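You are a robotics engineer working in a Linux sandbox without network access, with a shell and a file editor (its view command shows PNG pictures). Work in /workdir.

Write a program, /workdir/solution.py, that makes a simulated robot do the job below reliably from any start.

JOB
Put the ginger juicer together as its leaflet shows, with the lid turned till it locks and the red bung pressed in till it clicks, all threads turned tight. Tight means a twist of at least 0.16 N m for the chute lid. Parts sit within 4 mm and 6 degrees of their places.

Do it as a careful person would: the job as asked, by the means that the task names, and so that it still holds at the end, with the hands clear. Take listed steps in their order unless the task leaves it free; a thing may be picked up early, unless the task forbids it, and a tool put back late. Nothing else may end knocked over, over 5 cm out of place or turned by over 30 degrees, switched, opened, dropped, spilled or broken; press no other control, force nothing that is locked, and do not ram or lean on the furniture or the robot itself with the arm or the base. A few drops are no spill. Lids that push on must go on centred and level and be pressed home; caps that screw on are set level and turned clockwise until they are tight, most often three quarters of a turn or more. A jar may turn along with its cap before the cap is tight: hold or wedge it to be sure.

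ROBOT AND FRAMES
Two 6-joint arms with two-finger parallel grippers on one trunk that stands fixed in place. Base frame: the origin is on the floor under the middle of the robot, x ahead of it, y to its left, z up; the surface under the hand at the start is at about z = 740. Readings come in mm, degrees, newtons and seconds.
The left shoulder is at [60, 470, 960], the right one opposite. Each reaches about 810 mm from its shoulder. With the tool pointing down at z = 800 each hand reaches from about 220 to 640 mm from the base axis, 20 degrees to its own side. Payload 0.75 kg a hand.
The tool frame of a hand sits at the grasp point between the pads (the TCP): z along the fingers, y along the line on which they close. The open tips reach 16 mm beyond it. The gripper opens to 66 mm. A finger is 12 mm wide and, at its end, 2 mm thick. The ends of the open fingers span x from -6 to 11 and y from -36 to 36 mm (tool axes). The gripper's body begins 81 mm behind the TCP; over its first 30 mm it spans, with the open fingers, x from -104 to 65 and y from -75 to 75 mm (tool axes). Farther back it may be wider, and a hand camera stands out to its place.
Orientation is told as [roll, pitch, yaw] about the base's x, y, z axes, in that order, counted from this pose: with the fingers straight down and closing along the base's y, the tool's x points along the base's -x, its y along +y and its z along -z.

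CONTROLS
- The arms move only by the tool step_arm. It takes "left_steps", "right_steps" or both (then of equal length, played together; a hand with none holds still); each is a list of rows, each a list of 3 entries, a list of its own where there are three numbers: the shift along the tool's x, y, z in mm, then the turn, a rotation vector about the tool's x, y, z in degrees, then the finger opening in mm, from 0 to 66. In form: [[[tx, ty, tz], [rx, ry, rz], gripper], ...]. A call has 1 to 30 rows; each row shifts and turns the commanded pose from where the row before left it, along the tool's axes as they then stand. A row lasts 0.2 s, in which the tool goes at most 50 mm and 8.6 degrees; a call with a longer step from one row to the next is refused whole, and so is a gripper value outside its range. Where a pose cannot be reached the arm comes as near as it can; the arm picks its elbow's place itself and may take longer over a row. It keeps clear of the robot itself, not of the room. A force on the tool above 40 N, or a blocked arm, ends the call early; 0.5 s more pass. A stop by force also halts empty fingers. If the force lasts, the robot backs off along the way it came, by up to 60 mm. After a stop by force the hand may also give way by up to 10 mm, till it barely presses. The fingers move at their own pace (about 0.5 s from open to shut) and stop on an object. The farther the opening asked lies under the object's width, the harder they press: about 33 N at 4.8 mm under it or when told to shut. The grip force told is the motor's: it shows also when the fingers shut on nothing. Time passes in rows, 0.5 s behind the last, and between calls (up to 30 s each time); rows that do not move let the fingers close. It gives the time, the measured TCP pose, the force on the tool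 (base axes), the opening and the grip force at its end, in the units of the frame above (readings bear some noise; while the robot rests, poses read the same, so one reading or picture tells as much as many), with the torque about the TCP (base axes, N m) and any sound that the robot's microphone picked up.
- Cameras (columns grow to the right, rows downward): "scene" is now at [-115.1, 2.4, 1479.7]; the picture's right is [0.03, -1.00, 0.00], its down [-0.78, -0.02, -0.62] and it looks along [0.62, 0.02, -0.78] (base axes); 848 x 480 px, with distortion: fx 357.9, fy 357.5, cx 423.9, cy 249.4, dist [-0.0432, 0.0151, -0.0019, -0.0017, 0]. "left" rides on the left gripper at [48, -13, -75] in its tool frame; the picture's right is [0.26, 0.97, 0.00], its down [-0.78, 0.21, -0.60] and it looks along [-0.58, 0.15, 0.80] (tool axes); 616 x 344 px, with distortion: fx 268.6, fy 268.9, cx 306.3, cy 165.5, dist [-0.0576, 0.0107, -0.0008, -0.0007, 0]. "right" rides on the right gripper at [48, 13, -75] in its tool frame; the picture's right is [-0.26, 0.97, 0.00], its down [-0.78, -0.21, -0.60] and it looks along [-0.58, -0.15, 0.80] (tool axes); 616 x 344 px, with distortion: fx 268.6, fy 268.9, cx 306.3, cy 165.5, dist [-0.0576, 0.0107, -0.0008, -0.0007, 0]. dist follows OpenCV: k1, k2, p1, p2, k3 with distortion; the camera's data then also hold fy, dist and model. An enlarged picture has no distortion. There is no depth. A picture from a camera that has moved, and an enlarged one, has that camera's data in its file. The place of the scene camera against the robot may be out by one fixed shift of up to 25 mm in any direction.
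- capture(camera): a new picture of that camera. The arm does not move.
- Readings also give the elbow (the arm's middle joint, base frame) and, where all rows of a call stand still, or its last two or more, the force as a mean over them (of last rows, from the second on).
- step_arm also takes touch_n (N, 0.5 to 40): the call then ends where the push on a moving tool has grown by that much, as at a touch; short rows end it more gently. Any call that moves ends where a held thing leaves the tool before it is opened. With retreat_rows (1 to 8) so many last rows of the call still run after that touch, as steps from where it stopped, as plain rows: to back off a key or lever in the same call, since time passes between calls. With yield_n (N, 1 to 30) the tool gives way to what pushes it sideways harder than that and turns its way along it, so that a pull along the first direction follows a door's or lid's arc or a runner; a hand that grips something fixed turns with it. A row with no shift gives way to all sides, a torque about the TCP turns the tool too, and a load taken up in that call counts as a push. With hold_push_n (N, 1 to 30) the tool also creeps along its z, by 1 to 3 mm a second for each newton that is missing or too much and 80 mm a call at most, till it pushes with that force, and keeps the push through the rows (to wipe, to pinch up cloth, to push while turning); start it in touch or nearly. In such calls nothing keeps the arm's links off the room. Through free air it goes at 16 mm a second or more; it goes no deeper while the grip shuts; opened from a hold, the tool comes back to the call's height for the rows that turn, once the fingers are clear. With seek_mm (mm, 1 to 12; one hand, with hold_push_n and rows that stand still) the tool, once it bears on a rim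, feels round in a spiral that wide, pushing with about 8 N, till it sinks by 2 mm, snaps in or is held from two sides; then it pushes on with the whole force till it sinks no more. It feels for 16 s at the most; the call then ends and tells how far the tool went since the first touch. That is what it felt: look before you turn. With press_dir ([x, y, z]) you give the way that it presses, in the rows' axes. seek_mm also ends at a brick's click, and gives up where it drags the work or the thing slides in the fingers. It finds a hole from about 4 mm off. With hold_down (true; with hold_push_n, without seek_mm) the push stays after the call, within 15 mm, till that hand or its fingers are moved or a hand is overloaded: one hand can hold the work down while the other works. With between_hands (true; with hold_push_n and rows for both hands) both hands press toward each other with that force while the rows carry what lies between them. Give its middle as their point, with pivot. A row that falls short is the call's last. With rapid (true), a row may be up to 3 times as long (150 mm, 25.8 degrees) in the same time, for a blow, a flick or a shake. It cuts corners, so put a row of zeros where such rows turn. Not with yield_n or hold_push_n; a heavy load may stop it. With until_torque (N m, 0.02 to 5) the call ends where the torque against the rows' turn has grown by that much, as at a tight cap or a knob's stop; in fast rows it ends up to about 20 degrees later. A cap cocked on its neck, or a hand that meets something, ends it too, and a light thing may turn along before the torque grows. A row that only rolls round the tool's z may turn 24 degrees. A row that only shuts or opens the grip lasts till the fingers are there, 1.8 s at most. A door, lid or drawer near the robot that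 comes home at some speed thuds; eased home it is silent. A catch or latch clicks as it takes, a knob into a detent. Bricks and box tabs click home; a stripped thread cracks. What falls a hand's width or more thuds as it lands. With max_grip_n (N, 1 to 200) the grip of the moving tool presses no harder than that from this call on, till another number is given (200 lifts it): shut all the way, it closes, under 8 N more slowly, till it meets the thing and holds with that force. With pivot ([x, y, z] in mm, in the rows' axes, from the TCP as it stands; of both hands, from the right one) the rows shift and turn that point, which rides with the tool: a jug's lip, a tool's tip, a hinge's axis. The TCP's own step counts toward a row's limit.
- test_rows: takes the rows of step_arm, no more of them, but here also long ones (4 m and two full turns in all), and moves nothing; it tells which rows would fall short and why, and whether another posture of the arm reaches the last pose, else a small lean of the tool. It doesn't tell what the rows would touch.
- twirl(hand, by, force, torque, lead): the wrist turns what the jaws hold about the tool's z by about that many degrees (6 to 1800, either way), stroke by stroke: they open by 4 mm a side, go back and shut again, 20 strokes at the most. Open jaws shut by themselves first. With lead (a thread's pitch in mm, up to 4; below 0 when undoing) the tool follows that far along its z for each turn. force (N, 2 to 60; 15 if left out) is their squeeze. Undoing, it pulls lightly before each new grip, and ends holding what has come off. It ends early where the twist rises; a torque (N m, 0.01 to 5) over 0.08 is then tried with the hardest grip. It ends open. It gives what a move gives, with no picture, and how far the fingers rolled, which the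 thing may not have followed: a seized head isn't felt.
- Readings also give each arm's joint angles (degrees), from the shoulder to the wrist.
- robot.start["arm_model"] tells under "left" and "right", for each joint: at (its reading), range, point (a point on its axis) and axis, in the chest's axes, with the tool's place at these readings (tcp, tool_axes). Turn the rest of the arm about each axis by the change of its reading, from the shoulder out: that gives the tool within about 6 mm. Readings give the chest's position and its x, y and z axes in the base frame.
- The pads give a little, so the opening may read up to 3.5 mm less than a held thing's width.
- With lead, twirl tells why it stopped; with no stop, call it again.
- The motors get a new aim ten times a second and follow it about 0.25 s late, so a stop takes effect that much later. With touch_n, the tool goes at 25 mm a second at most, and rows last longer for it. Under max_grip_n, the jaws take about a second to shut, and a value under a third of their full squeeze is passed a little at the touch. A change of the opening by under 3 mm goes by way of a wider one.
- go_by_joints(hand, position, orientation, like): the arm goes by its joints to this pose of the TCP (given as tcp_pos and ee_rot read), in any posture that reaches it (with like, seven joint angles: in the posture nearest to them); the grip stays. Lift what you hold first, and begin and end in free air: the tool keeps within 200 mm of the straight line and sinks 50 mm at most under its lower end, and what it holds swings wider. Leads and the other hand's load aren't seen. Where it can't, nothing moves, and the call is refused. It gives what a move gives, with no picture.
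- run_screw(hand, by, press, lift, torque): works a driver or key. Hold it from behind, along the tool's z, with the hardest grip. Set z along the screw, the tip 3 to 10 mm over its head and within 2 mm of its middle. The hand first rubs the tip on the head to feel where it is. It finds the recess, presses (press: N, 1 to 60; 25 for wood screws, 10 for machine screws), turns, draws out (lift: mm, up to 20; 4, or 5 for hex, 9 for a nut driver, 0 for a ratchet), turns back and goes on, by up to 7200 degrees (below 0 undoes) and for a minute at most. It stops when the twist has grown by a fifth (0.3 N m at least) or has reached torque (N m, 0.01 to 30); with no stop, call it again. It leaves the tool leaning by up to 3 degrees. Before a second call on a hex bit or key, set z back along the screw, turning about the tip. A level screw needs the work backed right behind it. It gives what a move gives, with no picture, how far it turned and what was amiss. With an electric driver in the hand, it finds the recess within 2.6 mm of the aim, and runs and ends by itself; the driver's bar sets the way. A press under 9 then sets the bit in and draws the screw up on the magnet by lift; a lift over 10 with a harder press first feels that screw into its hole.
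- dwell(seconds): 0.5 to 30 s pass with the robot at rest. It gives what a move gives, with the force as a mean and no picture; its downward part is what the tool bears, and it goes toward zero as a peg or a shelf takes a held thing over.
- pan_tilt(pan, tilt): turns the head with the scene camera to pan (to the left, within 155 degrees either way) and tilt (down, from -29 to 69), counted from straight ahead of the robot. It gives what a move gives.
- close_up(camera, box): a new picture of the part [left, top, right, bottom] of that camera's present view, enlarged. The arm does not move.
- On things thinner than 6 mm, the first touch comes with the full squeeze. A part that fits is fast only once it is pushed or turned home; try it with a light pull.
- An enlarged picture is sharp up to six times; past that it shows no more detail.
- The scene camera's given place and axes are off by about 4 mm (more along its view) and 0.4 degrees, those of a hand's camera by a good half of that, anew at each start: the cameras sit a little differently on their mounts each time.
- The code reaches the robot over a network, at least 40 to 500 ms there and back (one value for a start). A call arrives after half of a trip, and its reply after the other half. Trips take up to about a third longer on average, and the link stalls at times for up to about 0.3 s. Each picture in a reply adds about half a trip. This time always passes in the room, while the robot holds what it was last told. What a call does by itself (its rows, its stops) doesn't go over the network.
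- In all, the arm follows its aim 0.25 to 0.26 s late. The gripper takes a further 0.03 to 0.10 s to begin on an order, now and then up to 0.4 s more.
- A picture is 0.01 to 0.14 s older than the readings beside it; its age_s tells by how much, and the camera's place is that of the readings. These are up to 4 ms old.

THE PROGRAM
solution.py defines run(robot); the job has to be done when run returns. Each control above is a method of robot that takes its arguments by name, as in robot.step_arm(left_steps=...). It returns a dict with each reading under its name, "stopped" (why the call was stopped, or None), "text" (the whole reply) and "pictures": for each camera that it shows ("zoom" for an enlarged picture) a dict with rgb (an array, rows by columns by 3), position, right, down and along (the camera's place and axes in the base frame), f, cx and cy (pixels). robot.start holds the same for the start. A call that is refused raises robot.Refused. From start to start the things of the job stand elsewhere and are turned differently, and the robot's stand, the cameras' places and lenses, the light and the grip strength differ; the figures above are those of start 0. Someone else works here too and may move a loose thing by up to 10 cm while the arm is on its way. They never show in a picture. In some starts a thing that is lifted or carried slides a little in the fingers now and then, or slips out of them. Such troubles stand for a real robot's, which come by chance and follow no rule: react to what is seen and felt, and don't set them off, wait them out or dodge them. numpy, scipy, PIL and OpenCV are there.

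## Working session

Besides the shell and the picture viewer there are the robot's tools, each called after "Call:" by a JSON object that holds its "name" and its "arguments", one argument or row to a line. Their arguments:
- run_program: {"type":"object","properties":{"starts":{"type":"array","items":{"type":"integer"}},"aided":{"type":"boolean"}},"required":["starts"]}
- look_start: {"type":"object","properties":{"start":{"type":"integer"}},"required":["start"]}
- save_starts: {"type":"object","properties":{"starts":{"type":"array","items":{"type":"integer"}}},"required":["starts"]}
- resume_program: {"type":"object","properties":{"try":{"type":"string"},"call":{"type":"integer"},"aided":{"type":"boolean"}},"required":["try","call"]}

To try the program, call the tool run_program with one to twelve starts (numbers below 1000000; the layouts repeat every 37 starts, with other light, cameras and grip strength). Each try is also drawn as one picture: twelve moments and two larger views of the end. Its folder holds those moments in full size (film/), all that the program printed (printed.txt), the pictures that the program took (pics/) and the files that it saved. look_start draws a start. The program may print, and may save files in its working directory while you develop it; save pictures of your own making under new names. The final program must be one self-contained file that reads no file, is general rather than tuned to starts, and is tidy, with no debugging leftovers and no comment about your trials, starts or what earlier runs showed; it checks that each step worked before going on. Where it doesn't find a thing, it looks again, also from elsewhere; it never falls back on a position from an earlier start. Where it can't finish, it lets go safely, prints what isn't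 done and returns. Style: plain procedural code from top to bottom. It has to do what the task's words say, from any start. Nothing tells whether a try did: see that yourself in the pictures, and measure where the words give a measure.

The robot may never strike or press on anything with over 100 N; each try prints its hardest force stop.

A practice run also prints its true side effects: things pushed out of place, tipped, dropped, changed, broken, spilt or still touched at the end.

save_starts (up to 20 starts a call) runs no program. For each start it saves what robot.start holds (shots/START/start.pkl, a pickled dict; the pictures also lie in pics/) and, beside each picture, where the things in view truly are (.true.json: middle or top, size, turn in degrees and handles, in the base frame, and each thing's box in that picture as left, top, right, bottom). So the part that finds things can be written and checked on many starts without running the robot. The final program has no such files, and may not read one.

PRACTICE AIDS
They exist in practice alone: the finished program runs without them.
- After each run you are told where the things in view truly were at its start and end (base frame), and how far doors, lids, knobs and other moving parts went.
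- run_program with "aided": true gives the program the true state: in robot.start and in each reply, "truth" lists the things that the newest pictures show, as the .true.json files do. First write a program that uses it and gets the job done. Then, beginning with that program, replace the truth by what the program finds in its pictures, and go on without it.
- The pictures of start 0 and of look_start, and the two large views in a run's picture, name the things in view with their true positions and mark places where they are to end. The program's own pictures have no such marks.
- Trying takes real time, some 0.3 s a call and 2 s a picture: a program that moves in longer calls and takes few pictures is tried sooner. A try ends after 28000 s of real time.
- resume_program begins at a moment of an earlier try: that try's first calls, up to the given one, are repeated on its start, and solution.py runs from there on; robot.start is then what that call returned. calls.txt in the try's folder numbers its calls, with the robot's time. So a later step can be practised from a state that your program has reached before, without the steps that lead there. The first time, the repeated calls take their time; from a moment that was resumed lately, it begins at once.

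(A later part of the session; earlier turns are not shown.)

```bash
cd /workdir; cat src/70_planning.py src/80_handling.py src/85_fastening.py
```

```text
# ---------------------------------------------------------------- choosing grasps

TILTS = (-78, -64, -50, -40, -30, -15, 0, 12, 22, 30, 37, 44, 50, 57, 68, 80)
AZIMUTHS = range(0, 360, 15)


def grasp_on(grip, azimuth, tilt):
    """The tool's pose in a part's frame; a positive tilt brings the hand's camera over the part."""
    radius, height, _, end = grip
    R = about_z(azimuth) @ about_y(tilt) @ TOOL_DOWN
    along_wall = -(tilt + 6) ** 3 / 20000 if radius else 0
    return frame([0, 0, height], np.diag([1, end, end])) @ frame(about_z(azimuth) @ [along_wall, radius, 0] - R @ PAD, R)


def opening_for(grip, letting_go=False):
    return min(WIDEST, grip[2] + (9 if letting_go else 20))


@functools.cache
def grasps_of(name):
    """All ways to hold a part, by grip, tilt and azimuth: the grips, the tool's poses, and what speaks against each."""
    grips = [(side * grip[0],) + grip[1:] for grip in PARTS[name]['grips'] for side in ((-1, 1) if grip[0] else (1,))]
    poses = np.array([[[grasp_on(grip, azimuth, tilt) for azimuth in AZIMUTHS] for tilt in TILTS] for grip in grips])
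    costs = np.full(poses.shape[:3], np.inf)
    for g, t, a in np.ndindex(costs.shape):
        pinched, tilt = grips[g][0] != 0, TILTS[t]
        if a and name != 'bowl':
            costs[g, t, a] = costs[g, t, 0]
        elif abs(tilt) < 60 or not pinched:
            if gap_to(SHAPES[name], apply(poses[g, t, a], hand_points(opening_for(grips[g]))[1])).min() > 5:
                costs[g, t, a] = ((tilt - 30) / 40) ** 2 + (tilt / 60) ** 4 + pinched * (1.5 * (grips[0][0] == 0) + (tilt / 48) ** 6)
    return grips, poses, costs


def way_out(T):
    """The direction nearest to straight up in which the fingers slide off what lies between them."""
    return unit(UP - T[2, 1] * T[:3, 1])


def stance(job, arm, tree, T, width, retreat, least=2.5):
    """What speaks against having the fingers at T and drawing them back from there, and the joints for T."""
    q = joints_to(arm, T)
    high = None if q is None else joints_to(arm, raised(T, 1, retreat))
    if high is None or np.abs(high - q).max() > 40:
        return np.inf, np.zeros(6)
    ends, body = hand_points(width)
    tips = clearance(job, tree, apply(T, ends), 12.0)
    rest = clearance(job, tree, np.vstack([apply(T, body), forearm_points(arm['hand'], q)]), 30.0) if tips > least else 0
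    if rest < 7:
        return np.inf, q
    spare = np.min([q - JOINT_LOW, JOINT_HIGH - q, high - JOINT_LOW, JOINT_HIGH - high], axis=0)
    cramp = (np.maximum(1 - spare / [20, 8, 22, 30, 20, 10], 0) ** 2).sum()
    return 2.5 * cramp + 2 * (1 - tips / 12) ** 2 + 4 * (1 - rest / 30) ** 2 + 0.3 * abs(q[3]) / 90, q


def stances(job, arm, tree, name, T, rise=45, letting_go=False):
    """For all ways to hold a part that is at T: the cost of the arm's stance, and its joints."""
    grips, poses, own = grasps_of(name)
    costs, joints, tools = np.full(own.shape, np.inf), np.zeros(own.shape + (6,)), T @ poses
    wrists = tools[..., :3, 3] - HAND_LENGTH * tools[..., :3, 2] - SHOULDER[arm['hand']]
    hopeful = (tools[..., 2, 2] < -0.15) & (np.abs(tools[..., 2, 1]) < 0.6) & (np.linalg.norm(wrists, axis=-1) < 630)
    for g, t, a in np.argwhere(hopeful & (own < np.inf)):
        tool = tools[g, t, a]
        cost, joints[g, t, a] = stance(job, arm, tree, tool, opening_for(grips[g], letting_go), rise * way_out(tool))
        costs[g, t, a] = cost + 3 * tool[2, 1] ** 2
    return costs, joints


def swing_cost(turned):
    return (turned[..., 3] / 140) ** 4 + (turned[..., 5] / 200) ** 4


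def best_move(arm, name, taking, leaving):
    """The best pairing of a stance for taking a part with one for leaving it. All parts but the bowl are round."""
    grips, poses, own = grasps_of(name)
    costs = (own + taking[0])[..., None] + leaving[0][:, :, None, :] + swing_cost(taking[1][:, :, :, None] - leaving[1][:, :, None, :])
    if name == 'bowl':
        costs = costs + np.where(np.eye(len(AZIMUTHS)), 0, np.inf)
    g, t, a, _ = np.unravel_index(costs.argmin(), costs.shape)
    return dict(cost=costs.min(), arm=arm, grip=grips[g], grasp=poses[g, t, a])


def seat_of(job, name):
    """Where a part belongs now: on the axis of the part that takes it."""
    base, into = job['things']['base']['T'], PARTS[name]['into']
    T = base @ frame(PARTS[name]['seat'])
    if name == 'bung':
        T[:3, 3] = apply(job['things'][into]['T'], PARTS[name]['seat'] - PARTS[into]['seat'])
    elif into != 'base':
        axis = job['things'][into]['T']
        T[:2, 3] = apply(axis, [0, 0, T[2, 3] + PARTS[name]['entry'] - axis[2, 3]])[:2]
    return T


def rise_from_seat(name):
    return PARTS[name]['entry'] + 18 - PARTS[name]['fall']


def free_spots(job, name, lying, count):
    """Poses on the board, between the arms, in which a part can be left to be taken anew; the best come first."""
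    board, form = job['things']['board']['T'], SHAPES[name]
    grid = np.stack(np.meshgrid(*[np.arange(-half + 30, half - 29, 12) for half in BOARD_HALF], [12.0]), -1)
    places = apply(board, grid.reshape(-1, 3))
    others = cKDTree(surface(others_than(job, name))[:, :2])
    farthest = np.max([np.linalg.norm((places - at)[:, :2], axis=1) for at in SHOULDER.values()], axis=0)
    standing = [(about_z(yaw), places) for yaw in (range(0, 360, 45) if name == 'bowl' else (0,))]
    spots = []
    for R, origins in lying_poses(job, name, places, 30) if lying else standing:
        points = form['skin'][:, :3] @ R.T
        rim, foot = (p[ConvexHull(p[:, :2], qhull_options='QJ').vertices] for p in (points, points[points[:, 2] < points[:, 2].min() + 6]))
        rim = np.vstack([rim[::1 + len(rim) // 24], points[::len(points) // 12]])
        room = others.query((origins[:, None] + rim)[..., :2], distance_upper_bound=60)[0].min(1)
        on_board = (np.abs(apply(inverse(board), origins[:, None] + foot)[..., :2]) < BOARD_HALF - 6).all((1, 2))
        merit = np.where(on_board & (room > 14), 2.5 * np.minimum(room, 50) - np.maximum(farthest, 560), -np.inf)
        for rank in range(count):
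            if merit.max() > -np.inf:
                spots.append((merit.max() - 100 * rank, frame(origins[merit.argmax()], R)))
                merit[np.linalg.norm(places - places[merit.argmax()], axis=1) < 55] = -np.inf
    return [T for _, T in sorted(spots, key=lambda spot: -spot[0])]


def plan_move(job, name):
    """The next move for a part: to its seat, or to a spot from which it gets there more easily."""
    arms, tree, T = job['arms'].values(), obstacles(job, name), job['things'][name]['T']
    seat = raised(seat_of(job, name), PARTS[name]['fall'])
    goals = [([stances(job, arm, tree, name, seat, rise_from_seat(name), True) for arm in arms], None, 0.0)]

    def cheapest(here, goals):
        moves = [dict(best_move(arm, name, *pair), spot=spot, onward=onward)
                 for there, spot, onward in goals for arm, *pair in zip(arms, here, there)]
        moves = [dict(move, cost=move['cost'] * (1 if move['spot'] is None else 0.5) + move['onward']) for move in moves]
        return min(moves, key=lambda move: move['cost'])

    taking = [stances(job, arm, tree, name, T) for arm in arms]
    best, enough = cheapest(taking, goals), 4.5
    for lying in (False, True) if T[2, 2] < 0.7 else (False,):
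        for spot in free_spots(job, name, lying, 3 if lying or name == 'bowl' else 6):
            if best['cost'] < enough:
                break
            there = [stances(job, arm, tree, name, spot) for arm in arms]
            goal = (there, spot, cheapest(there, goals if lying else goals[:1])['cost'] + 2.0)
            best, enough = min(best, cheapest(taking, [goal]), key=lambda move: move['cost']), enough + 0.2
            if not lying and goal[2] < np.inf:
                goals.append(goal)
    if best['cost'] == np.inf:
        raise Trouble('no hand can take the %s to its place' % name)
    return best


def best_spin(job, arm, T, rise, spins=range(0, 360, 6)):
    """The turn of the held part about its own axis with which it is best left at T, and its cost."""
    tree, options = obstacles(job, arm['held']), []
    for spin in (0,) if arm['held'] == 'bowl' else spins:
        tool = T @ frame(R=about_z(spin)) @ arm['grasp']
        cost, q = stance(job, arm, tree, tool, opening_for(arm['grip'], True), rise * way_out(tool), 1.0)
        options.append((cost + 3 * tool[2, 1] ** 2 + swing_cost(q - arm['q']), spin))
    return min(options)


# ---------------------------------------------------------------- taking and placing

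def well_seen(seen, name, share=0.55):
    return name in seen and seen[name][0] > share and seen[name][1] >= 20


def take(job, name, move):
    """Grasp a part as planned and lift it."""
    arm, thing, grasp = move['arm'], job['things'][name], move['grasp']
    out = way_out(thing['T'] @ grasp)
    ends = hand_points(opening_for(move['grip']))[0]
    near = surface([thing])
    near = near[np.linalg.norm(np.cross(near - apply(thing['T'] @ grasp, PAD), out), axis=1) < move['grip'][2] / 2 + 14]
    depth = (near @ out).max() - (apply(thing['T'] @ grasp, ends) @ out).min()
    arm['opening'] = opening_for(move['grip'])
    travel(job, arm, joints_to(arm, raised(thing['T'] @ grasp, depth + 28, out), 4))
    if not well_seen(look(job, arm, **{name: 2.0}), name):
        raise Trouble('the %s is not where it was' % name)
    settle(job, arm, raised(thing['T'] @ grasp, depth + 5, out), within=2.0)
    if not well_seen(look(job, arm, **{name: 0.7}), name):
        raise Trouble('the %s is not where it was' % name)
    settle(job, arm, raised(thing['T'] @ grasp, depth + 3, out), within=1.0 if arm['opening'] == WIDEST else 1.6)
    glide(job, arm, thing['T'] @ grasp, 5)
    if np.linalg.norm(miss(arm, thing['T'] @ grasp, PAD)) > 1.8:
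        glide(job, arm, thing['T'] @ grasp, 5)
    say('take miss', miss(arm, thing['T'] @ grasp, PAD))  # dev
    arm['held'], arm['grasp'], arm['grip'] = name, inverse(thing['T']) @ true_pose(arm), move['grip']
    off_centre = apply(inverse(arm['grasp']), grasp[:3, 3])[1]
    arm['grasp'] = arm['grasp'] @ frame([0, off_centre, 0])
    set_fingers(job, arm, 0)
    say('width', arm['width'])  # dev
    glide(job, arm, raised(true_pose(arm), 30), 6)
    if not well_seen(look(job, arm), name):
        raise Trouble('the %s is not in the hand' % name)


def put(job, name, move):
    """Bring the held part over its seat or spot, lower it and let go."""
    arm, info, thing = move['arm'], PARTS[name], job['things'][name]
    seated = move['spot'] is None
    entry, fall = (info['entry'], info['fall']) if seated else (0, 0)

    def home():
        return (seat_of(job, name) if seated else move['spot']) @ move['spin']

    def hand_at(height):
        return raised(home() @ arm['grasp'], height)

    def foot():
        return inverse(arm['grasp'])[:3, 3]

    loose = {'base': 0.3, info['into']: 0.4} if seated else {}
    travel(job, arm, joints_to(arm, hand_at(entry + 20), 4))
    for height in (entry + 7, entry + 3):
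        if not well_seen(look(job, arm, apply(home(), entry * UP) if seated else None, **loose), name):
            raise Trouble('the %s is no longer in the hand' % name)
        settle(job, arm, hand_at(height), foot(), within=2.0 if height > entry + 5 or not seated else 0.9)
        say('hover miss', miss(arm, hand_at(height), foot()))  # dev
    if entry - 9 > fall + 5:
        glide(job, arm, hand_at(entry - 9), 4)
        look(job, arm)
        say('entry miss', miss(arm, hand_at(entry - 9), foot()))  # dev
    if name == 'bung':
        for k in range(3):
            nudge(job, arm, hand_at(fall), False); say('down', miss(arm, hand_at(fall), foot()))
            if miss(arm, hand_at(fall), foot())[2] < 1: break
    else:
        glide(job, arm, hand_at(fall if fall else -1.5), 4)
    look(job, arm)
    say('seat miss', miss(arm, hand_at(fall), foot()))  # dev
    if job.get('stop') == name and seated:  # dev
        return  # dev
    arm['held'] = None
    set_fingers(job, arm, opening_for(move['grip'], True))
    thing['T'] = raised(home(), 6.3 if name == 'bung' and seated else 0)
    if seated:
        job['mounted'].append(name)
    glide(job, arm, raised(true_pose(arm), max(SHAPES[name]['skin'][:, 2].max() - move['grip'][1] - fall, 0) + 24), 7)
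    look(job, arm, middle_of(thing), **{name: 1.0})


# ---------------------------------------------------------------- pressing the bung home

SPOUT_UNDERSIDE = 13.0
BUNG_HEIGHT = 22.2


def pinch_on(azimuth, pitch, side, height):
    """The tool's pose in the bowl's frame with one finger over the bung and one under the spout."""
    z = about_z(azimuth) @ about_y(pitch) @ [1.0, 0, 0]
    y = about_z(azimuth) @ about_y(pitch) @ (side * UP)
    R = np.column_stack([np.cross(y, z), y, z])
    return frame([PARTS['bung']['seat'][0], 0, height] - R @ PAD, R)


def plan_pinch(job, height, opening):
    """The best arm and direction from which to squeeze the bung into the spout."""
    tree, bowl, points = obstacles(job, None), job['things']['bowl']['T'], hand_points(opening)
    options = [(np.inf, None, None)]
    for arm in job['arms'].values():
        for azimuth in range(-120, 121, 10):
            for pitch in (5, 9, 13):
                for side in (-1, 1):
                    T = bowl @ pinch_on(azimuth, pitch, side, height)
                    cost = stance(job, arm, tree, T, points, -45 * T[:3, 2], 1.5)[0] + ((pitch - 5) / 6) ** 2
                    options.append((cost, arm, (azimuth, pitch, side)))
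    return min(options, key=lambda option: option[0])


def press_bung(job):
    """Squeeze bung and spout between the fingers, so that the bowl does not tip, till the bung clicks."""
    things = job['things']
    top = apply(inverse(things['bowl']['T']) @ things['bung']['T'], [0, 0, BUNG_HEIGHT])[2]
    height, opening = (top + SPOUT_UNDERSIDE) / 2 + 0.5, top - SPOUT_UNDERSIDE + 10
    cost, arm, way = plan_pinch(job, height, opening)
    if arm is None:
        raise Trouble('no hand can reach under the spout')
    say('PINCH', arm['hand'], way, cost, top)  # dev

    def hand_at(back):
        return things['bowl']['T'] @ pinch_on(*way, height) @ frame([0, 0, -back])

    park(job, other_arm(job, arm))
    arm['opening'] = opening
    travel(job, arm, joints_to(arm, hand_at(48), 4))
    for back in (24, 20):
        look(job, arm, base=0.3, bowl=0.5, bung=0.7)
        settle(job, arm, hand_at(back), within=1.2, weights=(0.7, 0.7, 1))
        say('miss', miss(arm, hand_at(back), PAD))  # dev
    glide(job, arm, hand_at(0), 5)
    look(job, arm, bung=0.5)
    settle(job, arm, hand_at(0), within=1.6, weights=(1, 1, 0.7))
    say('miss', miss(arm, hand_at(0), PAD))  # dev
    heard = len(job['sounds'])
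    set_fingers(job, arm, 0)
    say('pinch', arm['width'], last_text())  # dev
    look(job, arm); say(tr_line('bowl', 'bung'))  # dev
    set_fingers(job, arm, opening - 3)
    glide(job, arm, raised(true_pose(arm), -48, true_pose(arm)[:3, 2]), 7)
    look(job, arm, bowl=1.0, bung=2.0); say(tr_line('bowl', 'bung'))  # dev


# ---------------------------------------------------------------- turning the lid

def plan_strokes(job):
    """The arm, tilt and azimuths for the longest easy clockwise stroke around the lid's chute."""
    tree, points, grip = obstacles(job, 'lid'), hand_points(WIDEST), grips_of('lid')[0]
    best = (0.0, None)
    for arm in job['arms'].values():
        for tilt in (-60, -52, -44, -36, -28, 44, 57):
            outward = bearing(job['things']['lid']['T'][:3, 3] - SHOULDER[arm['hand']]) + (180 if tilt > 0 else 0)
            arc, worth, before = [], 0.0, None
            for azimuth in outward + np.arange(55, -56, -5):
                T = frame(job['things']['lid']['T'][:3, 3]) @ grasp_on(grip, azimuth, tilt)
                cost, q = stance(job, arm, tree, T, points, 25 * UP)
                if cost > 2.2 or (arc and np.abs(q - before).max() > 20):
                    arc, worth = [], 0.0
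                if cost <= 2.2:
                    arc, worth, before = arc + [azimuth], worth + 1 / (1 + cost) / (1 + (tilt / 80) ** 2), q
                    if worth > best[0]:
                        best = (worth, (arm, tilt, arc[0], arc[-1]))
    if best[1] is None or best[1][2] - best[1][3] < 15:
        raise Trouble('no hand can turn the lid')
    return best[1]


def circle(job, arm, pose_at, start, end, step=4.0, **options):
    """Move the fingers through the poses for the azimuths from start to end."""
    path = [joints_to(arm, pose_at(a), 5) for a in np.linspace(start, end, 2 + int(abs(end - start) / step))[1:]]
    if any(q is None for q in path):
        raise Trouble('a turn is out of reach')
    return drive(job, arm, path, **options)
```

```bash
cd /workdir; cat dev/harness.py dev/load.py solution.py dev/pr.sh dev/plan_all.py dev/test_survey.py; ls runs | tail -20
```

```text
import sys; sys.path.insert(0,'/workdir/dev')
exec(open('/workdir/dev/load.py').read()); exec(open('/workdir/dev/truthjob.py').read())
from devlib import Log
JOB={}
def say(*a): print(f"[{len(JOB['robot'].log)-1+JOB.get('call0',0)}]",*a,flush=True)
def latest_truth():
    return {KEY[t['name']]:t for n,k,r in JOB['robot'].log[-2:] for t in r.get('truth',[]) if t['name'] in KEY}
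def report_look(job,arm,views,seen,rig):
    k=len(job['robot'].log)-1+job.get('call0',0); th=job['things']
    names=[n for n in seen if n!='all']
    for i,view in enumerate(views):
        img=overlay(view,[th[n] for n in names],scale=924/view['image'].shape[1])
        Image.fromarray(img[:516]).save(f'look{k-len(views)+1+i:03d}.jpg',quality=88)
    tr=latest_truth(); msg=''
    for n in names:
        if n in tr and (n==arm['held'] or n==job.get('focus')):
            c=apply(th[n]['T'],np.array([0,0,SHAPES[n]['skin'][:,2].max()/2])-np.array(OFFS.get(n,[0,0,0.])))
            msg+=f" {n}: est-true {(c-tr[n]['centre']).round(1)} tilt {angle_between(th[n]['T'][:3,2],UP):.1f}/{tr[n]['tilt']} foot {tr[n]['foot_top_z'][0]}"
    say('look',arm['hand'][0],' '.join(f"{n[:5]}={a:.2f}/{b}" for n,(a,b) in seen.items() if b>15),'shift',rig['shift'].round(1),msg)
def checkpoint(job):
    k=len(job['robot'].log)-1+job.get('call0',0)
    d={a:b for a,b in job.items() if a not in('robot','things','fences')}; d['things']={n:{a:b for a,b in t.items() if a!='shape'} for n,t in job['things'].items()}; d['fences']=job['fences']
    pickle.dump(d,open(f'state{k:03d}.pkl','wb')); say('checkpoint')
def restore(robot,path):
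    d=pickle.load(open(path,'rb')); JOB.update(d); JOB['robot']=Log(robot); JOB['call0']=int(path[-7:-4])
    for n,t in JOB['things'].items(): t['shape']=SHAPES[n]
    for a in JOB['arms'].values(): a.setdefault('trim',np.zeros(6))
    return JOB
def truth_job(robot,s):
    robot=Log(robot); st=robot.start
    JOB.update(robot=robot,things=things_from_truth(truth_of(s)),mounted=[],fences=[],sounds=[],arms={h:new_arm(st,h) for h in HANDS})
    for a in JOB['arms'].values(): calibrate_camera(a,st)
    return JOB
def start_no(): return int(os.getcwd().split('start')[-1].split('_')[0])
def truth_scene(job):
    r=job['robot']; r.pan_tilt(pan=0,tilt=50); v=view_of(r.capture(camera='scene')['pictures']['scene']); job['scene']=v; job['scene shift']=np.eye(4); T0=v['T'].copy()
    B=list(job['things'].values())
    V=[scene_view(job,job['things']['board']['T'][:3,3]+[0,y,20],420) for y in (-220,220)]
    f=freedom([v]+V,v['T'][:3,3],12,0.5); fit([v],B,[f],guesses=200)
    f=freedom([v]+V,job['things']['board']['T'][:3,3],3,0.4); s=fit(V,B,[f],guesses=30)
    job['scene shift']=v['T']@inverse(T0); say('scene',v['T'][:3,3]-T0[:3,3],np.round([a for a,b in s],2))
def mount_all(job,names):
    for n in names:
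        job['focus']=n
        while n not in job['mounted']:
            checkpoint(job)
            m=plan_move(job,n); say('PLAN',n,m['arm']['hand'],m['grip'],m['tilt'],round(m['cost'],1),'relay' if m['spot'] is not None else '')
            park(job,other_arm(job,m['arm']))
            take(job,n,m); put(job,n,m)
            if m['arm']['held']: job['move']={k:v for k,v in m.items() if k!='arm'}; checkpoint(job); return
    checkpoint(job)
def tr_line(*names):
    t=latest_truth(); return ' '.join(f"{n}:{t[n]['centre']} y{t[n]['yaw']:.0f} t{t[n]['tilt']} {t[n]['foot_top_z']}" for n in names if n in t)
def last_text(n=1):
    return [l for l in JOB['robot'].log[-n][2]['text'].splitlines() if not re.match(r'(time|left_|right_|chest|head|.* joints allow)',l)]
def last_force(h): 
    r=[r for n,k,r in JOB['robot'].log if h+'_ft_force' in r][-1]; return r[h+'_ft_force'],r[h+'_ft_torque']
import re
import glob as _g
for _f in sorted(_g.glob('/workdir/src/*.py'))+['/workdir/dev/tools.py']:
    exec(compile(open(_f).read(),_f,'exec'),globals())
exec(open('/workdir/dev/harness.py').read())
def run(robot):
    job=truth_job(robot,start_no()); robot=job['robot']
    for a in job['arms'].values(): drive(job,a,rows_through(a['hand'],[a['q'],rest_for(a)]))
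    robot.pan_tilt(pan=0,tilt=50); job['scene']=view_of(robot.capture(camera='scene')['pictures']['scene']); job['scene shift']=np.eye(4)
    v=table_view(job)
    for w in (v,job['scene']): w['image']=w['image'].round().astype(np.uint8); w['screens']=[]
    pickle.dump((job['scene'],v),open('survey.pkl','wb')); robot.save()
#!/bin/bash
# pr.sh RUN [from-call] : short view of a run's print-out
d=$(ls -d /workdir/runs/$1* | head -1)
awk -v f=${2:-0} '{n=$1; gsub(/[][]/,"",n); if (n+0>=f || $1 !~ /^\[/) print}' $d/printed.txt | grep -v '^\.\.\.\.' | sed -E 's/ (board|holde|base|juice|pulp |sieve|bowl|bung|cage|strai|auger|lid|hoppe|pushe)=0\.[7-9][0-9]\/[0-9]+//g; s/ [a-z ]{3,5}=1\.00\/[0-9]+//g; s/  +/ /g; s/\[ /[/g; s/ \]/]/g' | cut -c1-200
exec(open('/workdir/dev/load.py').read()); exec(open('/workdir/dev/truthjob.py').read())
import sys
for s in map(int,sys.argv[1:]):
    st=pickle.load(open(f'/workdir/shots/{s}/start.pkl','rb')); tr=truth_of(s)
    job=dict(things=things_from_truth(tr),mounted=[],relayed=[],arms={h:new_arm(st,h) for h in HANDS})
    f=f'/tmp/things{s}.pkl'
    if os.path.exists(f): job['things']={n:dict(shape=SHAPES[n],T=T) for n,T in pickle.load(open(f,'rb')).items()}
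    job['things'].setdefault('leaflet',dict(shape=SHAPES['leaflet'],T=frame([max(job['things']['board']['T'][0,3]+240,680),job['things']['board']['T'][1,3]+30,740])))
    for h,a in job['arms'].items(): a['q']=rest_for(a)
    out=[]; t=time.time()
    for n in PARTS:
        if n in job['things']:
          for k in range(4):
            try: m=plan_move(job,n)
            except Trouble: out.append(n[:4]+':FAIL'); break
            g=m['grasp']; tilt=np.degrees(np.arctan2(g[2,0],-g[2,2]))
            out.append(f"{n[:4]}:{m['arm']['hand'][0]}{tilt:.0f}{'p' if m['grip'][0] else ''}{'' if m['spot'] is None else '>' if m['spot'][2,2]>.9 else '>>'}={m['cost']:.1f}")
            if m['spot'] is None: break
            job['things'][n]['T']=m['spot']; job['relayed'].append(n)
        job['things'][n]=dict(shape=SHAPES[n],T=seat_of(job,n)); job['mounted'].append(n)
    out=[o for o in out if 'FAIL' in o or float(o.split('=')[1])>4.4 or '>>' in o]
    print(s,job['things']['base']['T'][:2,3].round(),round(tr['base']['yaw']),' '.join(out),round(time.time()-t),flush=True)
exec(open('/workdir/dev/load.py').read()); exec(open('/workdir/dev/truthjob.py').read())
import sys
ORDER=['base','leaflet','bowl','lid','pulp cup','strainer','juice cup','pusher','cage','auger','bung','sieve','hopper']
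for s in map(int,sys.argv[1:]):
    w,v=pickle.load(open(glob.glob(f'/workdir/runs/*_start{s}/survey.pkl')[0],'rb')); v['image']=v['image'].astype(np.float32)
    job=dict(scene=w,things={},mounted=[],fences=[]); t0=time.time(); find_board(job,v); tr=truth_of(s)
    b=job['things']['board']['T']; tb=pose_from_truth('board',tr['board'],None); fix=tb@inverse(b)
    out=f"{s} cam {(job['scene shift']@v['T']-v['T'])[2,3]:.1f} board {(b[:2,3]-tb[:2,3]).round()} {time.time()-t0:.1f}s\n"
    t0=time.time(); search(job,v,ORDER); out=out[:-1]+f' all {time.time()-t0:.0f}s\n'
    for n in ORDER:
        ok=n in job['things']; C=sorted([c for c in job['cands'] if c[0]==n],key=lambda c:-c[1])
        far=[c[1] for c in C if np.linalg.norm(apply(c[2],SHAPES[n]['middle'])-apply(C[0][2],SHAPES[n]['middle']))>25 or angle_between(c[2][:3,2],C[0][2][:3,2])>40 or (n in('base','bowl') and angle_between(c[2][:3,0],C[0][2][:3,0])>30)]
        out+=f" {n[:4]} {C[0][1] if C else 0:.2f}/{far[0] if far else 0:.2f}"
        if not ok: out+=' MISSING'
        elif n in tr:
            T=fix@job['things'][n]['T']; c=apply(T,np.array([0,0,SHAPES[n]['skin'][:,2].max()/2+1])-np.array(OFFS.get(n,[0,0,0.])))
            e=np.linalg.norm(c-tr[n]['centre']); dt=angle_between(T[:3,2],UP)-tr[n]['tilt']; dy=wrap(bearing(T[:3,0])-tr[n]['yaw'])
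            if e>2.5 or abs(dt)>3: out+=f" [e{e:.0f} t{dt:.0f}/{tr[n]['tilt']}]"
            if n=='auger' or n in('base','bowl') and abs(dy)>2: out+=f" [y{dy:.0f}]"
        if C and max(c[3] for c in C)>3: out+=f" {max(c[3] for c in C):.0f}s"
        out+=';'
    out+='\n   cup '+' '.join(f"{c[1]:.2f}@{c[2][:3,2].round(1)}" for c in sorted(job['cands'],key=lambda c:-c[1]) if c[0]=='juice cup' and c[1]>0.5)
    print(out,flush=True); pickle.dump({n:t['T'] for n,t in job['things'].items()},open(f'/tmp/things{s}.pkl','wb')); Image.fromarray(overlay(v,list(job['things'].values()))).save(f'/tmp/s{s}.png')
019_start2
020_start2
021_start2
022_start2
023_start2
024_start2
025_start2
026_start2
027_start1
027_start10
027_start13
027_start19
027_start22
027_start27
027_start3
027_start30
027_start32
027_start35
027_start4
027_start6
```

```bash
cd /workdir; cat dev/tools.py dev/truthjob.py dev/devlib.py; cat runs/026_start2/solution.py 2>/dev/null | head -80; ls runs/026_start2 | head -30
```

```text
import json, glob, pickle, os, time
from PIL import Image
np.set_printoptions(precision=2,suppress=True,linewidth=200)
def load_view(path):
    path=path.replace('.png','')
    p=json.load(open(path+'.json')); p['rgb']=np.array(Image.open(path+'.png').convert('RGB')); return view_of(p)
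def overlay(view,bodies,others=(),crop=None,scale=1,gamma=0.7):
    img=((np.clip(view['image'],0,255)/255)**gamma*255).astype(np.uint8)
    E=[edges_in(view,b,list(bodies)+list(others)) for b in bodies]
    x0=y0=0
    if crop is not None:
        if np.isscalar(crop):
            c=project(view,apply(bodies[0]['T'],bodies[0]['shape']['middle']))[0][0]; x0,y0=int(c[0]-crop/2),int(c[1]-crop/2); w=h=crop
        else: x0,y0,w,h=crop
        img=cv2.warpAffine(img,np.float32([[1,0,-x0],[0,1,-y0]]),(w,h))
    img=cv2.resize(img,None,fx=scale,fy=scale,interpolation=cv2.INTER_CUBIC)
    for P,px,n in E:
        if not len(px): continue
        off,st=edge_peaks(edge_profiles(view,px,n,5),5); met=((np.abs(off)<1.1)&(st>0.15)).any(1)
        for (u,v),m in zip(px,met):
            cv2.circle(img,(int(((u-x0+.5)*scale-.5)*16),int(((v-y0+.5)*scale-.5)*16)),18,(0,90,255) if m else (255,0,255),-1,cv2.LINE_AA,4)
    return img
def sheet(imgs,cols,path='/tmp/m.png'):
    h=max(i.shape[0] for i in imgs); w=max(i.shape[1] for i in imgs)
    M=np.zeros((h*((len(imgs)+cols-1)//cols),w*cols,3),np.uint8)
    for k,i in enumerate(imgs): M[k//cols*h:k//cols*h+i.shape[0],k%cols*w:k%cols*w+i.shape[1]]=i
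    Image.fromarray(M).save(path)
KEY={'juicer base':'base','juice cup':'juice cup','froth sieve':'sieve','pulp cup':'pulp cup','juicing bowl':'bowl','wiper cage':'cage','strainer screen':'strainer','juicer auger':'auger','feed hopper':'hopper','ginger pusher':'pusher','spout bung':'bung','chute lid':'lid','bung holder':'holder','juicer prep board':'board'}
def truth_of(s):
    out={}
    for c in ('scene','left','right'):
        for t in json.load(open(f'/workdir/shots/{s%37}/pics/000_{c}.true.json'))['things']:
            if t['name'] in KEY: out[KEY[t['name']]]=t
    return out
OFFS={'base':[0,-2.5,0],'bowl':[1,-9.5,0]}
def pose_from_truth(n,t,board):
    S=SHAPES[n]; R=about_z(t['yaw']); c=np.array(t['centre'],float); h=S['skin'][:,2].max()
    if t['tilt']>45:
        R=about_z(t['yaw'])@about_y(90) if LIE==0 else about_z(t['yaw']+LIE)@about_y(t['tilt'])
    elif t['tilt']>0:
        l=apply(inverse(board),c)[:2]; k=np.argmax(np.abs(l)-BOARD_HALF); out=board[:3,k]*np.sign(l[k])
        R=turn(np.cross(UP,out)*t['tilt'])@R
    else: return frame(np.r_[c[:2],t['foot_top_z'][0]]+R@np.array(OFFS.get(n,[0,0,0.])),R)
    return frame(c+R@(np.array(OFFS.get(n,[0,0,0.]))-[0,0,h/2]),R)
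LIE=0
def things_from_truth(tr):
    board=pose_from_truth('board',tr['board'],None)
    return {n:dict(shape=SHAPES[n],T=pose_from_truth(n,t,board)) for n,t in tr.items()}
def report_look(*a): pass
import numpy as np, pickle, time
from scipy.spatial.transform import Rotation as Rot
R0=np.diag([-1.,1,-1])
def read_pose(r,h):
    T=np.eye(4); T[:3,:3]=Rot.from_euler('xyz',r[h+'_ee_rot'],degrees=True).as_matrix()@R0; T[:3,3]=r[h+'_tcp_pos']; return T
def rpy(R): return Rot.from_matrix(R@R0.T).as_euler('xyz',degrees=True)
def pose(p,yaw=0,tilt=0,roll=0):
    T=np.eye(4); T[:3,:3]=Rot.from_euler('ZY',[yaw,-tilt],degrees=True).as_matrix()@R0@Rot.from_euler('z',roll,degrees=True).as_matrix(); T[:3,3]=p; return T
def rows(A,B,w,mm=40,deg=7):
    rv=Rot.from_matrix(A[:3,:3].T@B[:3,:3]).as_rotvec()
    n=int(max(1,np.ceil(np.linalg.norm(B[:3,3]-A[:3,3])/mm),np.ceil(np.degrees(np.linalg.norm(rv))/deg)))
    out=[]
    for i in range(n):
        R=A[:3,:3]@Rot.from_rotvec(rv*i/n).as_matrix()
        out.append([(R.T@(B[:3,3]-A[:3,3])/n).tolist(),np.degrees(rv/n).tolist(),w])
    return out
class Log:
    def __init__(s,robot): s.r=robot; s.log=[('start',{},s.strip(robot.start))]; s.start=robot.start; s.Refused=robot.Refused
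    def strip(s,r): return {k:({c:{a:b for a,b in p.items() if a!='rgb'} for c,p in v.items()} if k=='pictures' else v) for k,v in r.items() if k not in('scene','left','right','zoom')}
    def __getattr__(s,n):
        def f(**k):
            t=time.time(); r=getattr(s.r,n)(**k); d=s.strip(r); d['wall']=time.time()-t; s.log.append((n,k,d)); return r
        return f
    def save(s): pickle.dump(s.log,open('log.pkl','wb'))
exec(open('/workdir/dev/harness.py').read())
def run(robot):
    job=restore(robot,'/workdir/runs/024_start2/state330.pkl'); job['stop']=None; things=job['things']
    try:
        arm=job['arms']['right']; set_fingers(job,arm,66,max_grip_n=200); glide(job,arm,raised(true_pose(arm),30))
        for n in ('hopper','pusher'): mount_all(job,[n]); say(tr_line('lid','hopper','pusher'))
        for a in job['arms'].values(): park(job,a)
    finally:
        job['robot'].save(); print(job['sounds']); print('.'*1500)
calls.txt
film
film.png
log.pkl
look335.jpg
look337.jpg
look343.jpg
look345.jpg
look346.jpg
look349.jpg
look350.jpg
look354.jpg
look357.jpg
look358.jpg
look361.jpg
look363.jpg
look368.jpg
look370.jpg
look371.jpg
look373.jpg
look374.jpg
look379.jpg
look381.jpg
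look384.jpg
look385.jpg
pics
printed.txt
solution.py
state332.pkl
state358.pkl
```

View /workdir/start0/pics/000_scene.png

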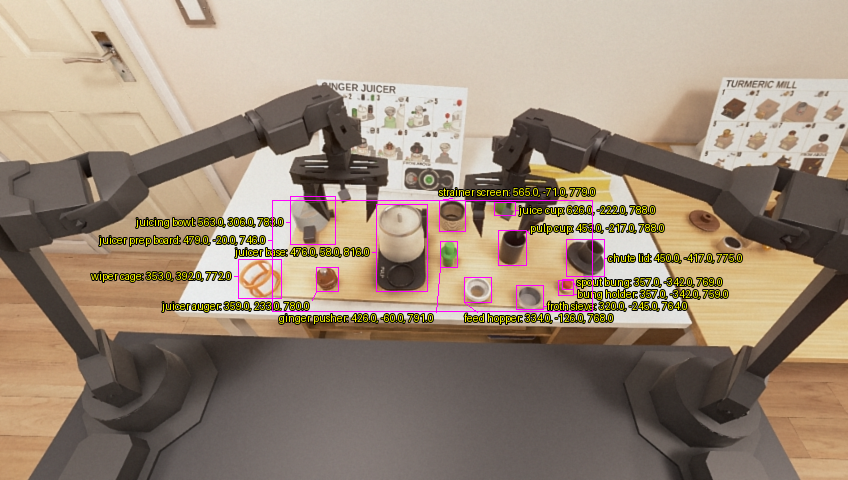

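```bash
cd /workdir; for r in 021 022 023 024 025; do echo "== $r"; cat runs/${r}_start2/solution.py; done; bash dev/pr.sh 024 | tail -50
```

```text
== 021
exec(open('/workdir/dev/harness.py').read())
def run(robot):
    job=restore(robot,'/workdir/runs/020_start2/state201.pkl'); job['stop']=None
    try:
        n='strainer'; m=plan_move(job,n); arm=m['arm']; take(job,n,m)
        for k in range(5):
            glide(job,arm,raised(true_pose(arm),25),25); look(job,arm); say(arm['width'],arm['grasp'][:3,3],last_text(2))
        put(job,n,m); say(tr_line('bowl','cage',n))
        for n in ['auger']: mount_all(job,[n]); say(tr_line('bowl','cage','strainer',n))
    finally:
        job['robot'].save(); print(job['sounds']); print('.'*1500)
== 022
exec(open('/workdir/dev/harness.py').read())
def run(robot):
    job=restore(robot,'/workdir/runs/021_start2/state238.pkl'); job['stop']='lid'
    try:
        n='auger'; m=plan_move(job,n); m['spin']=m['spin']@frame(R=about_z(-27)); take(job,n,m); put(job,n,m); say(tr_line('base','bowl','cage','strainer',n))
        mount_all(job,['lid']); say(tr_line('bowl','lid'))
    finally:
        job['robot'].save(); print(job['sounds']); print('.'*1500)
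== 023
exec(open('/workdir/dev/harness.py').read())
def run(robot):
    job=restore(robot,'/workdir/runs/022_start2/state288.pkl'); job['stop']=None; arm=job['arms']['right']
    try:
        c=job['things']['lid']['T'][:3,3].copy(); T0=true_pose(arm)
        print([(a,None if (q:=joints_to(arm,twist(np.r_[0,0,0,0,0,a],c)@T0)) is None else q.round()) for a in range(60,-91,-15)])
        for a,dz in ((0,-3),(0,-6),(-8,-6),(-16,-6),(-24,-6),(-32,-6),(-40,-6),(-48,-6),(-56,-6)):
            r=glide(job,arm,twist(np.r_[0,0,dz,0,0,a],c)@T0,6); say(a,last_force('right'),last_text(),arm['width'])
            look(job,arm); say(tr_line('base','bowl','lid'), bearing(true_pose(arm)[:3,1])-bearing(T0[:3,1]))
    finally:
        job['robot'].save(); print(job['sounds']); print('.'*1500)
== 024
exec(open('/workdir/dev/harness.py').read())
def run(robot):
    job=restore(robot,'/workdir/runs/021_start2/state266.pkl'); job['stop']=None; things=job['things']
    try:
        mount_all(job,['lid']); say(tr_line('bowl','lid'))
        arm,tilt,a0,a1=plan_strokes(job); say(arm['hand'],tilt,a0,a1); park(job,other_arm(job,arm))
        grip=grips_of('lid')[0]
        def at(a,h=0): return frame(things['lid']['T'][:3,3]+h*UP)@grasp_on(grip,a,tilt)
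        arm['opening']=WIDEST
        travel(job,arm,joints_to(arm,at(a0,35),4)); look(job,arm,base=0.3,lid=0.7)
        settle(job,arm,at(a0,22),within=2); glide(job,arm,at(a0)); checkpoint(job)
        for k in range(3):
            look(job,arm,base=0.3,lid=0.7); settle(job,arm,at(a0),within=1.2)
            set_fingers(job,arm,0,max_grip_n=12); say('grip',arm['width'],last_text())
            for b0,b1 in ((a0,(a0+a1)/2),((a0+a1)/2,a1)):
                circle(job,arm,lambda a:at(a,-1.5),b0,b1); say(last_force(arm['hand']),last_text(),miss(arm,at(b1),PAD))
                look(job,arm); say(tr_line('base','bowl','lid'))
            set_fingers(job,arm,WIDEST); circle(job,arm,at,a1,a0,7); checkpoint(job)
    finally:
        job['robot'].save(); print(job['sounds']); print('.'*1500)
== 025
exec(open('/workdir/dev/harness.py').read())
def run(robot):
    job=restore(robot,'/workdir/runs/024_start2/state330.pkl'); job['stop']=None; things=job['things']
    try:
        arm,tilt,a0,a1=plan_strokes(job); grip=grips_of('lid')[0]; a1=a0-45
        def at(a,h=0): return frame(things['lid']['T'][:3,3]+h*UP)@grasp_on(grip,a,tilt)
        for g in (4,8,12,16,22,200):
            look(job,arm,base=0.3,lid=0.7); settle(job,arm,at(a0),within=1.2)
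            r=set_fingers(job,arm,0,max_grip_n=g); say('grip',g,arm['width'],r['right_finger_force'],last_text())
            for b0,b1 in ((a0,a0-15),(a0-15,a0-30),(a0-30,a1)):
                circle(job,arm,lambda a:at(a,-1.5),b0,b1); say(last_force(arm['hand']),last_text(),miss(arm,at(b1),PAD))
            look(job,arm); say(tr_line('base','bowl','lid'))
            set_fingers(job,arm,WIDEST); circle(job,arm,at,a1,a0,7)
    finally:
        job['robot'].save(); print(job['sounds']); print('.'*1500)
[283] nudge [-0.66 0.53 -0.69] [0. 0.06 -0.17 -0.07 0.16 0.07]
[283] hover miss [-0.66 0.53 -0.69]
[285] look r cage=0.23/138 strai=0.40/50 all=0.77/1275 shift [0.1 -0. -0. 0. 0. 0.] lid: est-true [0. -0. -0.] tilt 0.2/0 foot 920.0
[286] nudge [1.01 0.27 -0.53] [-0. -0.08 0.07 -0.01 0.02 -0.01]
[287] nudge [-0.04 -0.33 -2.63] [-0. -0.22 0.2 -0.02 -0.1 0.05]
[288] nudge [-0.47 0.76 -1.17] [0. -0.25 0.21 -0.12 -0.08 0.11]
[288] hover miss [-0.47 0.76 -1.17]
[290] look r strai=0.57/47 all=0.81/460 shift [0.2 0.1 0.4 0. 0. -0.] lid: est-true [-0.4 0. 0.4] tilt 0.2/0 foot 912.0
[290] seat miss [-0.6 -1.01 3.79]
[294] look r juice=0.65/34 cage=0.28/130 strai=0.44/32 auger=0.68/198 all=0.80/2071 shift [-0.3 0.4 -0.6 -0. -0.1 0.1] lid: est-true [-0.5 0.1 0.2] tilt 0.3/0 foot 908.0
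[294] checkpoint
[294] bowl:[556.0, -17.0, 883.0] y-55 t0 [852.0, 914.0] lid:[549.0, -24.0, 934.0] y-175 t0 [908.0, 960.0]
[294] right -44 82.38947633789272 -2.6105236621072834
[297] look r all=0.95/227 shift [-1.5 0.6 -0.4 -0.2 0.2 0.2] lid: est-true [-0.3 -0.5 0.1] tilt 0.1/0 foot 908.0
[299] nudge [0.32 -0.21 0.78] [0.01 -0.04 0.12 0.03 -0.07 -0.12]
[300] checkpoint
[301] look r all=0.89/273 shift [0.1 0.5 0.7 0.1 0. -0.] lid: est-true [-0.4 -0.7 -0.] tilt 0.2/0 foot 908.0
[302] nudge [0.12 0.12 1.31] [0. 0.02 0.07 0.01 -0.03 0.01]
[303] grip 47.4 []
[304] ([15.3, 12.8, -0.4], [-0.05, 0.18, 0.01]) [] [0.93 -0.39 -0.05]
[305] look r all=0.86/250 shift [-0.9 -0.1 0.5 0.2 -0.1 0.1] lid: est-true [-1.4 -1.7 -0.] tilt 0.2/0 foot 907.0
[305] base:[552.0, -24.0, 816.0] y-54 t0 [752.0, 880.0] bowl:[557.0, -17.0, 883.0] y-56 t0 [852.0, 914.0] lid:[550.0, -23.0, 934.0] y143 t0 [907.0, 960.0]
[306] ([-15.8, -19.5, -0.9], [0.16, -0.05, 0.18]) [] [0.39 0.3 -0.43]
[307] look r all=0.92/230 shift [-0.9 -0.7 1.3 0.4 -0.6 -0.4] lid: est-true [-2.4 -1.7 1.] tilt 0.2/1 foot 907.0
[307] base:[552.0, -24.0, 816.0] y-54 t0 [752.0, 880.0] bowl:[558.0, -17.0, 883.0] y-56 t1 [852.0, 915.0] lid:[551.0, -23.0, 933.0] y101 t1 [907.0, 960.0]
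[309] checkpoint
[310] look r all=0.91/285 shift [-2. -0.7 0.1 -0.2 -0.1 0.1] lid: est-true [-1.4 -1. 0.2] tilt 0.4/0 foot 907.0
[311] nudge [1.76 1.93 2.22] [-0.03 -0.03 0.12 -0.02 0.18 0.07]
[312] nudge [-1.14 -0.1 -2.44] [-0.04 0. -0.07 -0.06 0.22 0.03]
[313] nudge [-0.72 -1.28 -3.21] [-0.05 0.02 -0.23 0.06 0.21 0.01]
[314] nudge [-0.08 0.28 0.13] [-0.05 -0.02 -0.13 0.07 0.14 -0.05]
[315] grip 47.7 []
[316] ([11.5, 9.8, 0.0], [0.01, 0.12, 0.0]) [] [1.73 0.24 -0.31]
[317] look r all=0.86/244 shift [-1.1 0.1 1.1 0.1 -0.2 0.1] lid: est-true [-2.4 -1. 1.2] tilt 0.4/0 foot 906.0
[317] base:[552.0, -24.0, 816.0] y-54 t0 [752.0, 880.0] bowl:[558.0, -17.0, 883.0] y-56 t0 [852.0, 914.0] lid:[551.0, -24.0, 932.0] y58 t0 [906.0, 958.0]
[318] ([-15.8, -18.5, 1.0], [0.31, -0.01, 0.35]) [] [0.69 1.15 -0.21]
[319] look r all=0.92/224 shift [-0.4 -1.1 1.4 0.7 -0.4 -0.3] lid: est-true [-2.4 -2. 1.2] tilt 0.4/1 foot 905.0
[319] base:[552.0, -24.0, 816.0] y-54 t0 [752.0, 880.0] bowl:[558.0, -17.0, 883.0] y-56 t1 [851.0, 915.0] lid:[551.0, -23.0, 932.0] y16 t1 [905.0, 959.0]
[321] checkpoint
[322] look r all=0.91/286 shift [-1.1 -0.9 0.6 -0.1 -0.2 0.] lid: est-true [-1.2 -1.4 1.1] tilt 0.5/0 foot 905.0
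[323] nudge [0.54 0.6 -0.16] [-0. -0.13 0.25 0.03 -0.11 -0.03]
[324] grip 48.3 []
[325] ([17.9, 14.2, 0.3], [-0.02, 0.3, 0.39]) [] [0.51 0.84 -4.06]
[326] look r bowl=0.29/17 all=0.82/272 shift [0.8 -0.6 1. 0.1 0.1 0.2] lid: est-true [-0.2 -2.4 1.1] tilt 0.5/0 foot 905.0
[326] base:[552.0, -24.0, 816.0] y-54 t0 [752.0, 880.0] bowl:[557.0, -17.0, 883.0] y-57 t0 [852.0, 914.0] lid:[549.0, -23.0, 931.0] y4 t0 [905.0, 957.0]
[327] ([-14.6, -20.8, -4.6], [0.13, -0.22, 0.38]) [] [-0.32 0.29 -2.38]
[328] look r all=0.93/232 shift [1.6 -0.7 0.7 0.4 -0.1 -0.4] lid: est-true [-0.2 -2.4 1.1] tilt 0.5/0 foot 905.0
[328] base:[552.0, -24.0, 816.0] y-54 t0 [752.0, 880.0] bowl:[557.0, -17.0, 883.0] y-57 t0 [852.0, 914.0] lid:[549.0, -23.0, 931.0] y4 t0 [905.0, 958.0]
[330] checkpoint
[]
```

```bash
cd /workdir; bash dev/pr.sh 026 | head -60; cat runs/026_start2/calls.txt | tail -58 | cut -c1-120 | head -30
```

```text
[332] checkpoint
[332] PLAN hopper right (0, 27, 59.0) 37 0.8 
[335] look r all=0.93/216 shift [0.1 -0.1 -0. -0.2 0.1 -0.2] hopper: est-true [-0.5 0.3 0.] tilt 0.0/0 foot 752.0
[337] look r all=0.91/211 shift [0. 0. 0. -0. 0.1 0.] hopper: est-true [-0.5 0.3 -0.] tilt 0.0/0 foot 752.0
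[338] nudge [0.1 0.34 -0.13] [0. -0.02 0.01 -0.03 0.01 0.02]
[340] take miss [0.69 0.42 -0.64]
[341] width 57.9
[343] look r shift [0. 0. 0. 0. 0. 0.] hopper: est-true [0.1 0.3 -0.6] tilt 0.1/0 foot 780.0
[346] look r bowl=0.58/179 cage=0.32/122 bung=0.43/91 all=0.72/1485 shift [0.3 0.5 -0.3 0.1 -0.1 -0.] hopper: est-true [-0.3 0.2 -0.1] tilt 0.6/0 foot 977.0
[348] nudge [0.6 0.06 -0.75] [0.01 -0.04 0.02 0. 0.03 0.]
[348] hover miss [0.6 0.06 -0.75]
[350] look r bowl=0.59/177 cage=0.26/122 auger=0.67/173 bung=0.53/113 all=0.72/1467 shift [0. 0.3 -0.1 0. 0. 0.] hopper: est-true [-0.1 -0.5 0.4] tilt 0.2/0 foot 964.0
[351] nudge [0.12 -0.33 1.98] [0.02 0.02 0.01 0. 0.03 -0.03]
[352] nudge [0.31 -0.24 1.68] [0.03 0.07 0.03 0. 0.03 -0.06]
[352] hover miss [0.31 -0.24 1.68]
[354] look r auger=0.54/171 bung=0.60/58 all=0.72/534 shift [0.3 0.2 0.1 0. 0.1 0.] hopper: est-true [-0.1 -0.7 0.5] tilt 0.3/0 foot 945.0
[354] seat miss [1.64 -1.04 1.18]
[358] look r bowl=0.65/223 cage=0.29/122 auger=0.63/170 bung=0.57/189 board=0.50/56 all=0.74/2069 shift [-0.6 0. 0.1 -0.1 -0.2 0.] hopper: est-true [-0.7 -0.6 1.4] tilt 0.4/0 foot 941.0
[358] checkpoint
[358] lid:[549.0, -24.0, 931.0] y4 t0 [905.0, 957.0] hopper:[550.0, -24.0, 957.0] y36 t0 [941.0, 973.0] pusher:[308.0, -274.0, 791.0] y76 t0 [752.0, 830.0]
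[358] checkpoint
[358] PLAN pusher right (0, 65, 24.0) 44 0.9 
[361] look r all=0.91/289 shift [0.4 -1.1 0.1 -0.2 0. -0.1] pusher: est-true [0.1 0.3 0.] tilt 0.0/0 foot 752.0
[363] look r all=0.90/267 shift [-0.1 -0.2 0.3 0.1 -0.1 0.1] pusher: est-true [0. 0.2 0.] tilt 0.0/0 foot 752.0
[365] take miss [0.25 -0.62 -0.61]
[366] width 22.6
[368] look r all=0.89/142 shift [-0.5 -0.3 1.1 0. -0.2 0.1] pusher: est-true [-1.3 -0.2 1.] tilt 0.1/0 foot 781.0
[371] look r bowl=0.56/119 cage=0.26/58 bung=0.63/89 all=0.75/1169 shift [-0.1 0.7 -0.2 0. -0.2 -0.] pusher: est-true [-1.7 0.1 1.1] tilt 0.6/1 foot 994.0
[372] hover miss [0.85 0.97 -1.42]
[374] look r juice=0.65/40 bowl=0.56/107 cage=0.24/58 bung=0.57/84 all=0.75/1077 shift [0.1 0.5 -0.1 -0. -0.1 0.] pusher: est-true [-0.4 -0.2 0.2] tilt 0.4/0 foot 980.0
[375] nudge [-0.19 -0.12 -2.61] [0.02 -0.08 0.02 -0.06 -0.04 0.]
[376] nudge [0.53 -0.49 -2.52] [0.03 -0.13 -0.03 -0.02 0. -0.09]
[377] nudge [-0.22 -0.42 0.51] [0.05 -0.08 -0.07 -0.07 0.01 -0.06]
[377] hover miss [-0.22 -0.42 0.51]
[379] look r juice=0.65/31 all=0.89/273 shift [-0.1 0.1 -0.5 -0. -0.1 0.] pusher: est-true [-1. -0. 0.3] tilt 0.5/0 foot 972.0
[379] entry miss [1.04 -0.34 5.58]
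[381] look r all=0.87/266 shift [0.1 0.1 -0.4 0.1 -0.1 -0.1] pusher: est-true [-1.1 -0.4 1.2] tilt 0.3/0 foot 923.0
[381] seat miss [-0.5 -0.95 2.51]
[385] look r juice=0.67/45 bowl=0.64/151 cage=0.29/121 bung=0.55/97 all=0.77/1524 shift [-0.4 0.3 -0.2 -0.1 -0.1 0.1] pusher: est-true [-1.1 -0.5 1.6] tilt 0.2/0 foot 917.0
[385] checkpoint
[385] lid:[549.0, -24.0, 931.0] y4 t0 [905.0, 957.0] hopper:[550.0, -24.0, 957.0] y36 t0 [941.0, 973.0] pusher:[550.0, -25.0, 956.0] y-174 t0 [917.0, 995.0]
[]
330 470.8 s step_arm
331 471.6 s step_arm
332 473.1 s step_arm
333 481.7 s step_arm
334 484.3 s step_arm
335 484.3 s capture
336 485.6 s step_arm
337 485.7 s capture
338 486.6 s go_by_joints
339 487.8 s step_arm
340 488.7 s step_arm
341 490.4 s step_arm
342 492.2 s step_arm
343 492.3 s capture
344 500.0 s step_arm
345 500.0 s capture
346 500.1 s close_up
347 501.9 s step_arm
348 502.6 s go_by_joints
349 502.7 s capture
350 502.8 s close_up
351 504.4 s go_by_joints
352 505.2 s go_by_joints
353 507.0 s step_arm
354 507.0 s capture
355 508.5 s step_arm
356 510.1 s step_arm
357 510.2 s capture
358 510.3 s close_up
359 519.0 s step_arm
```

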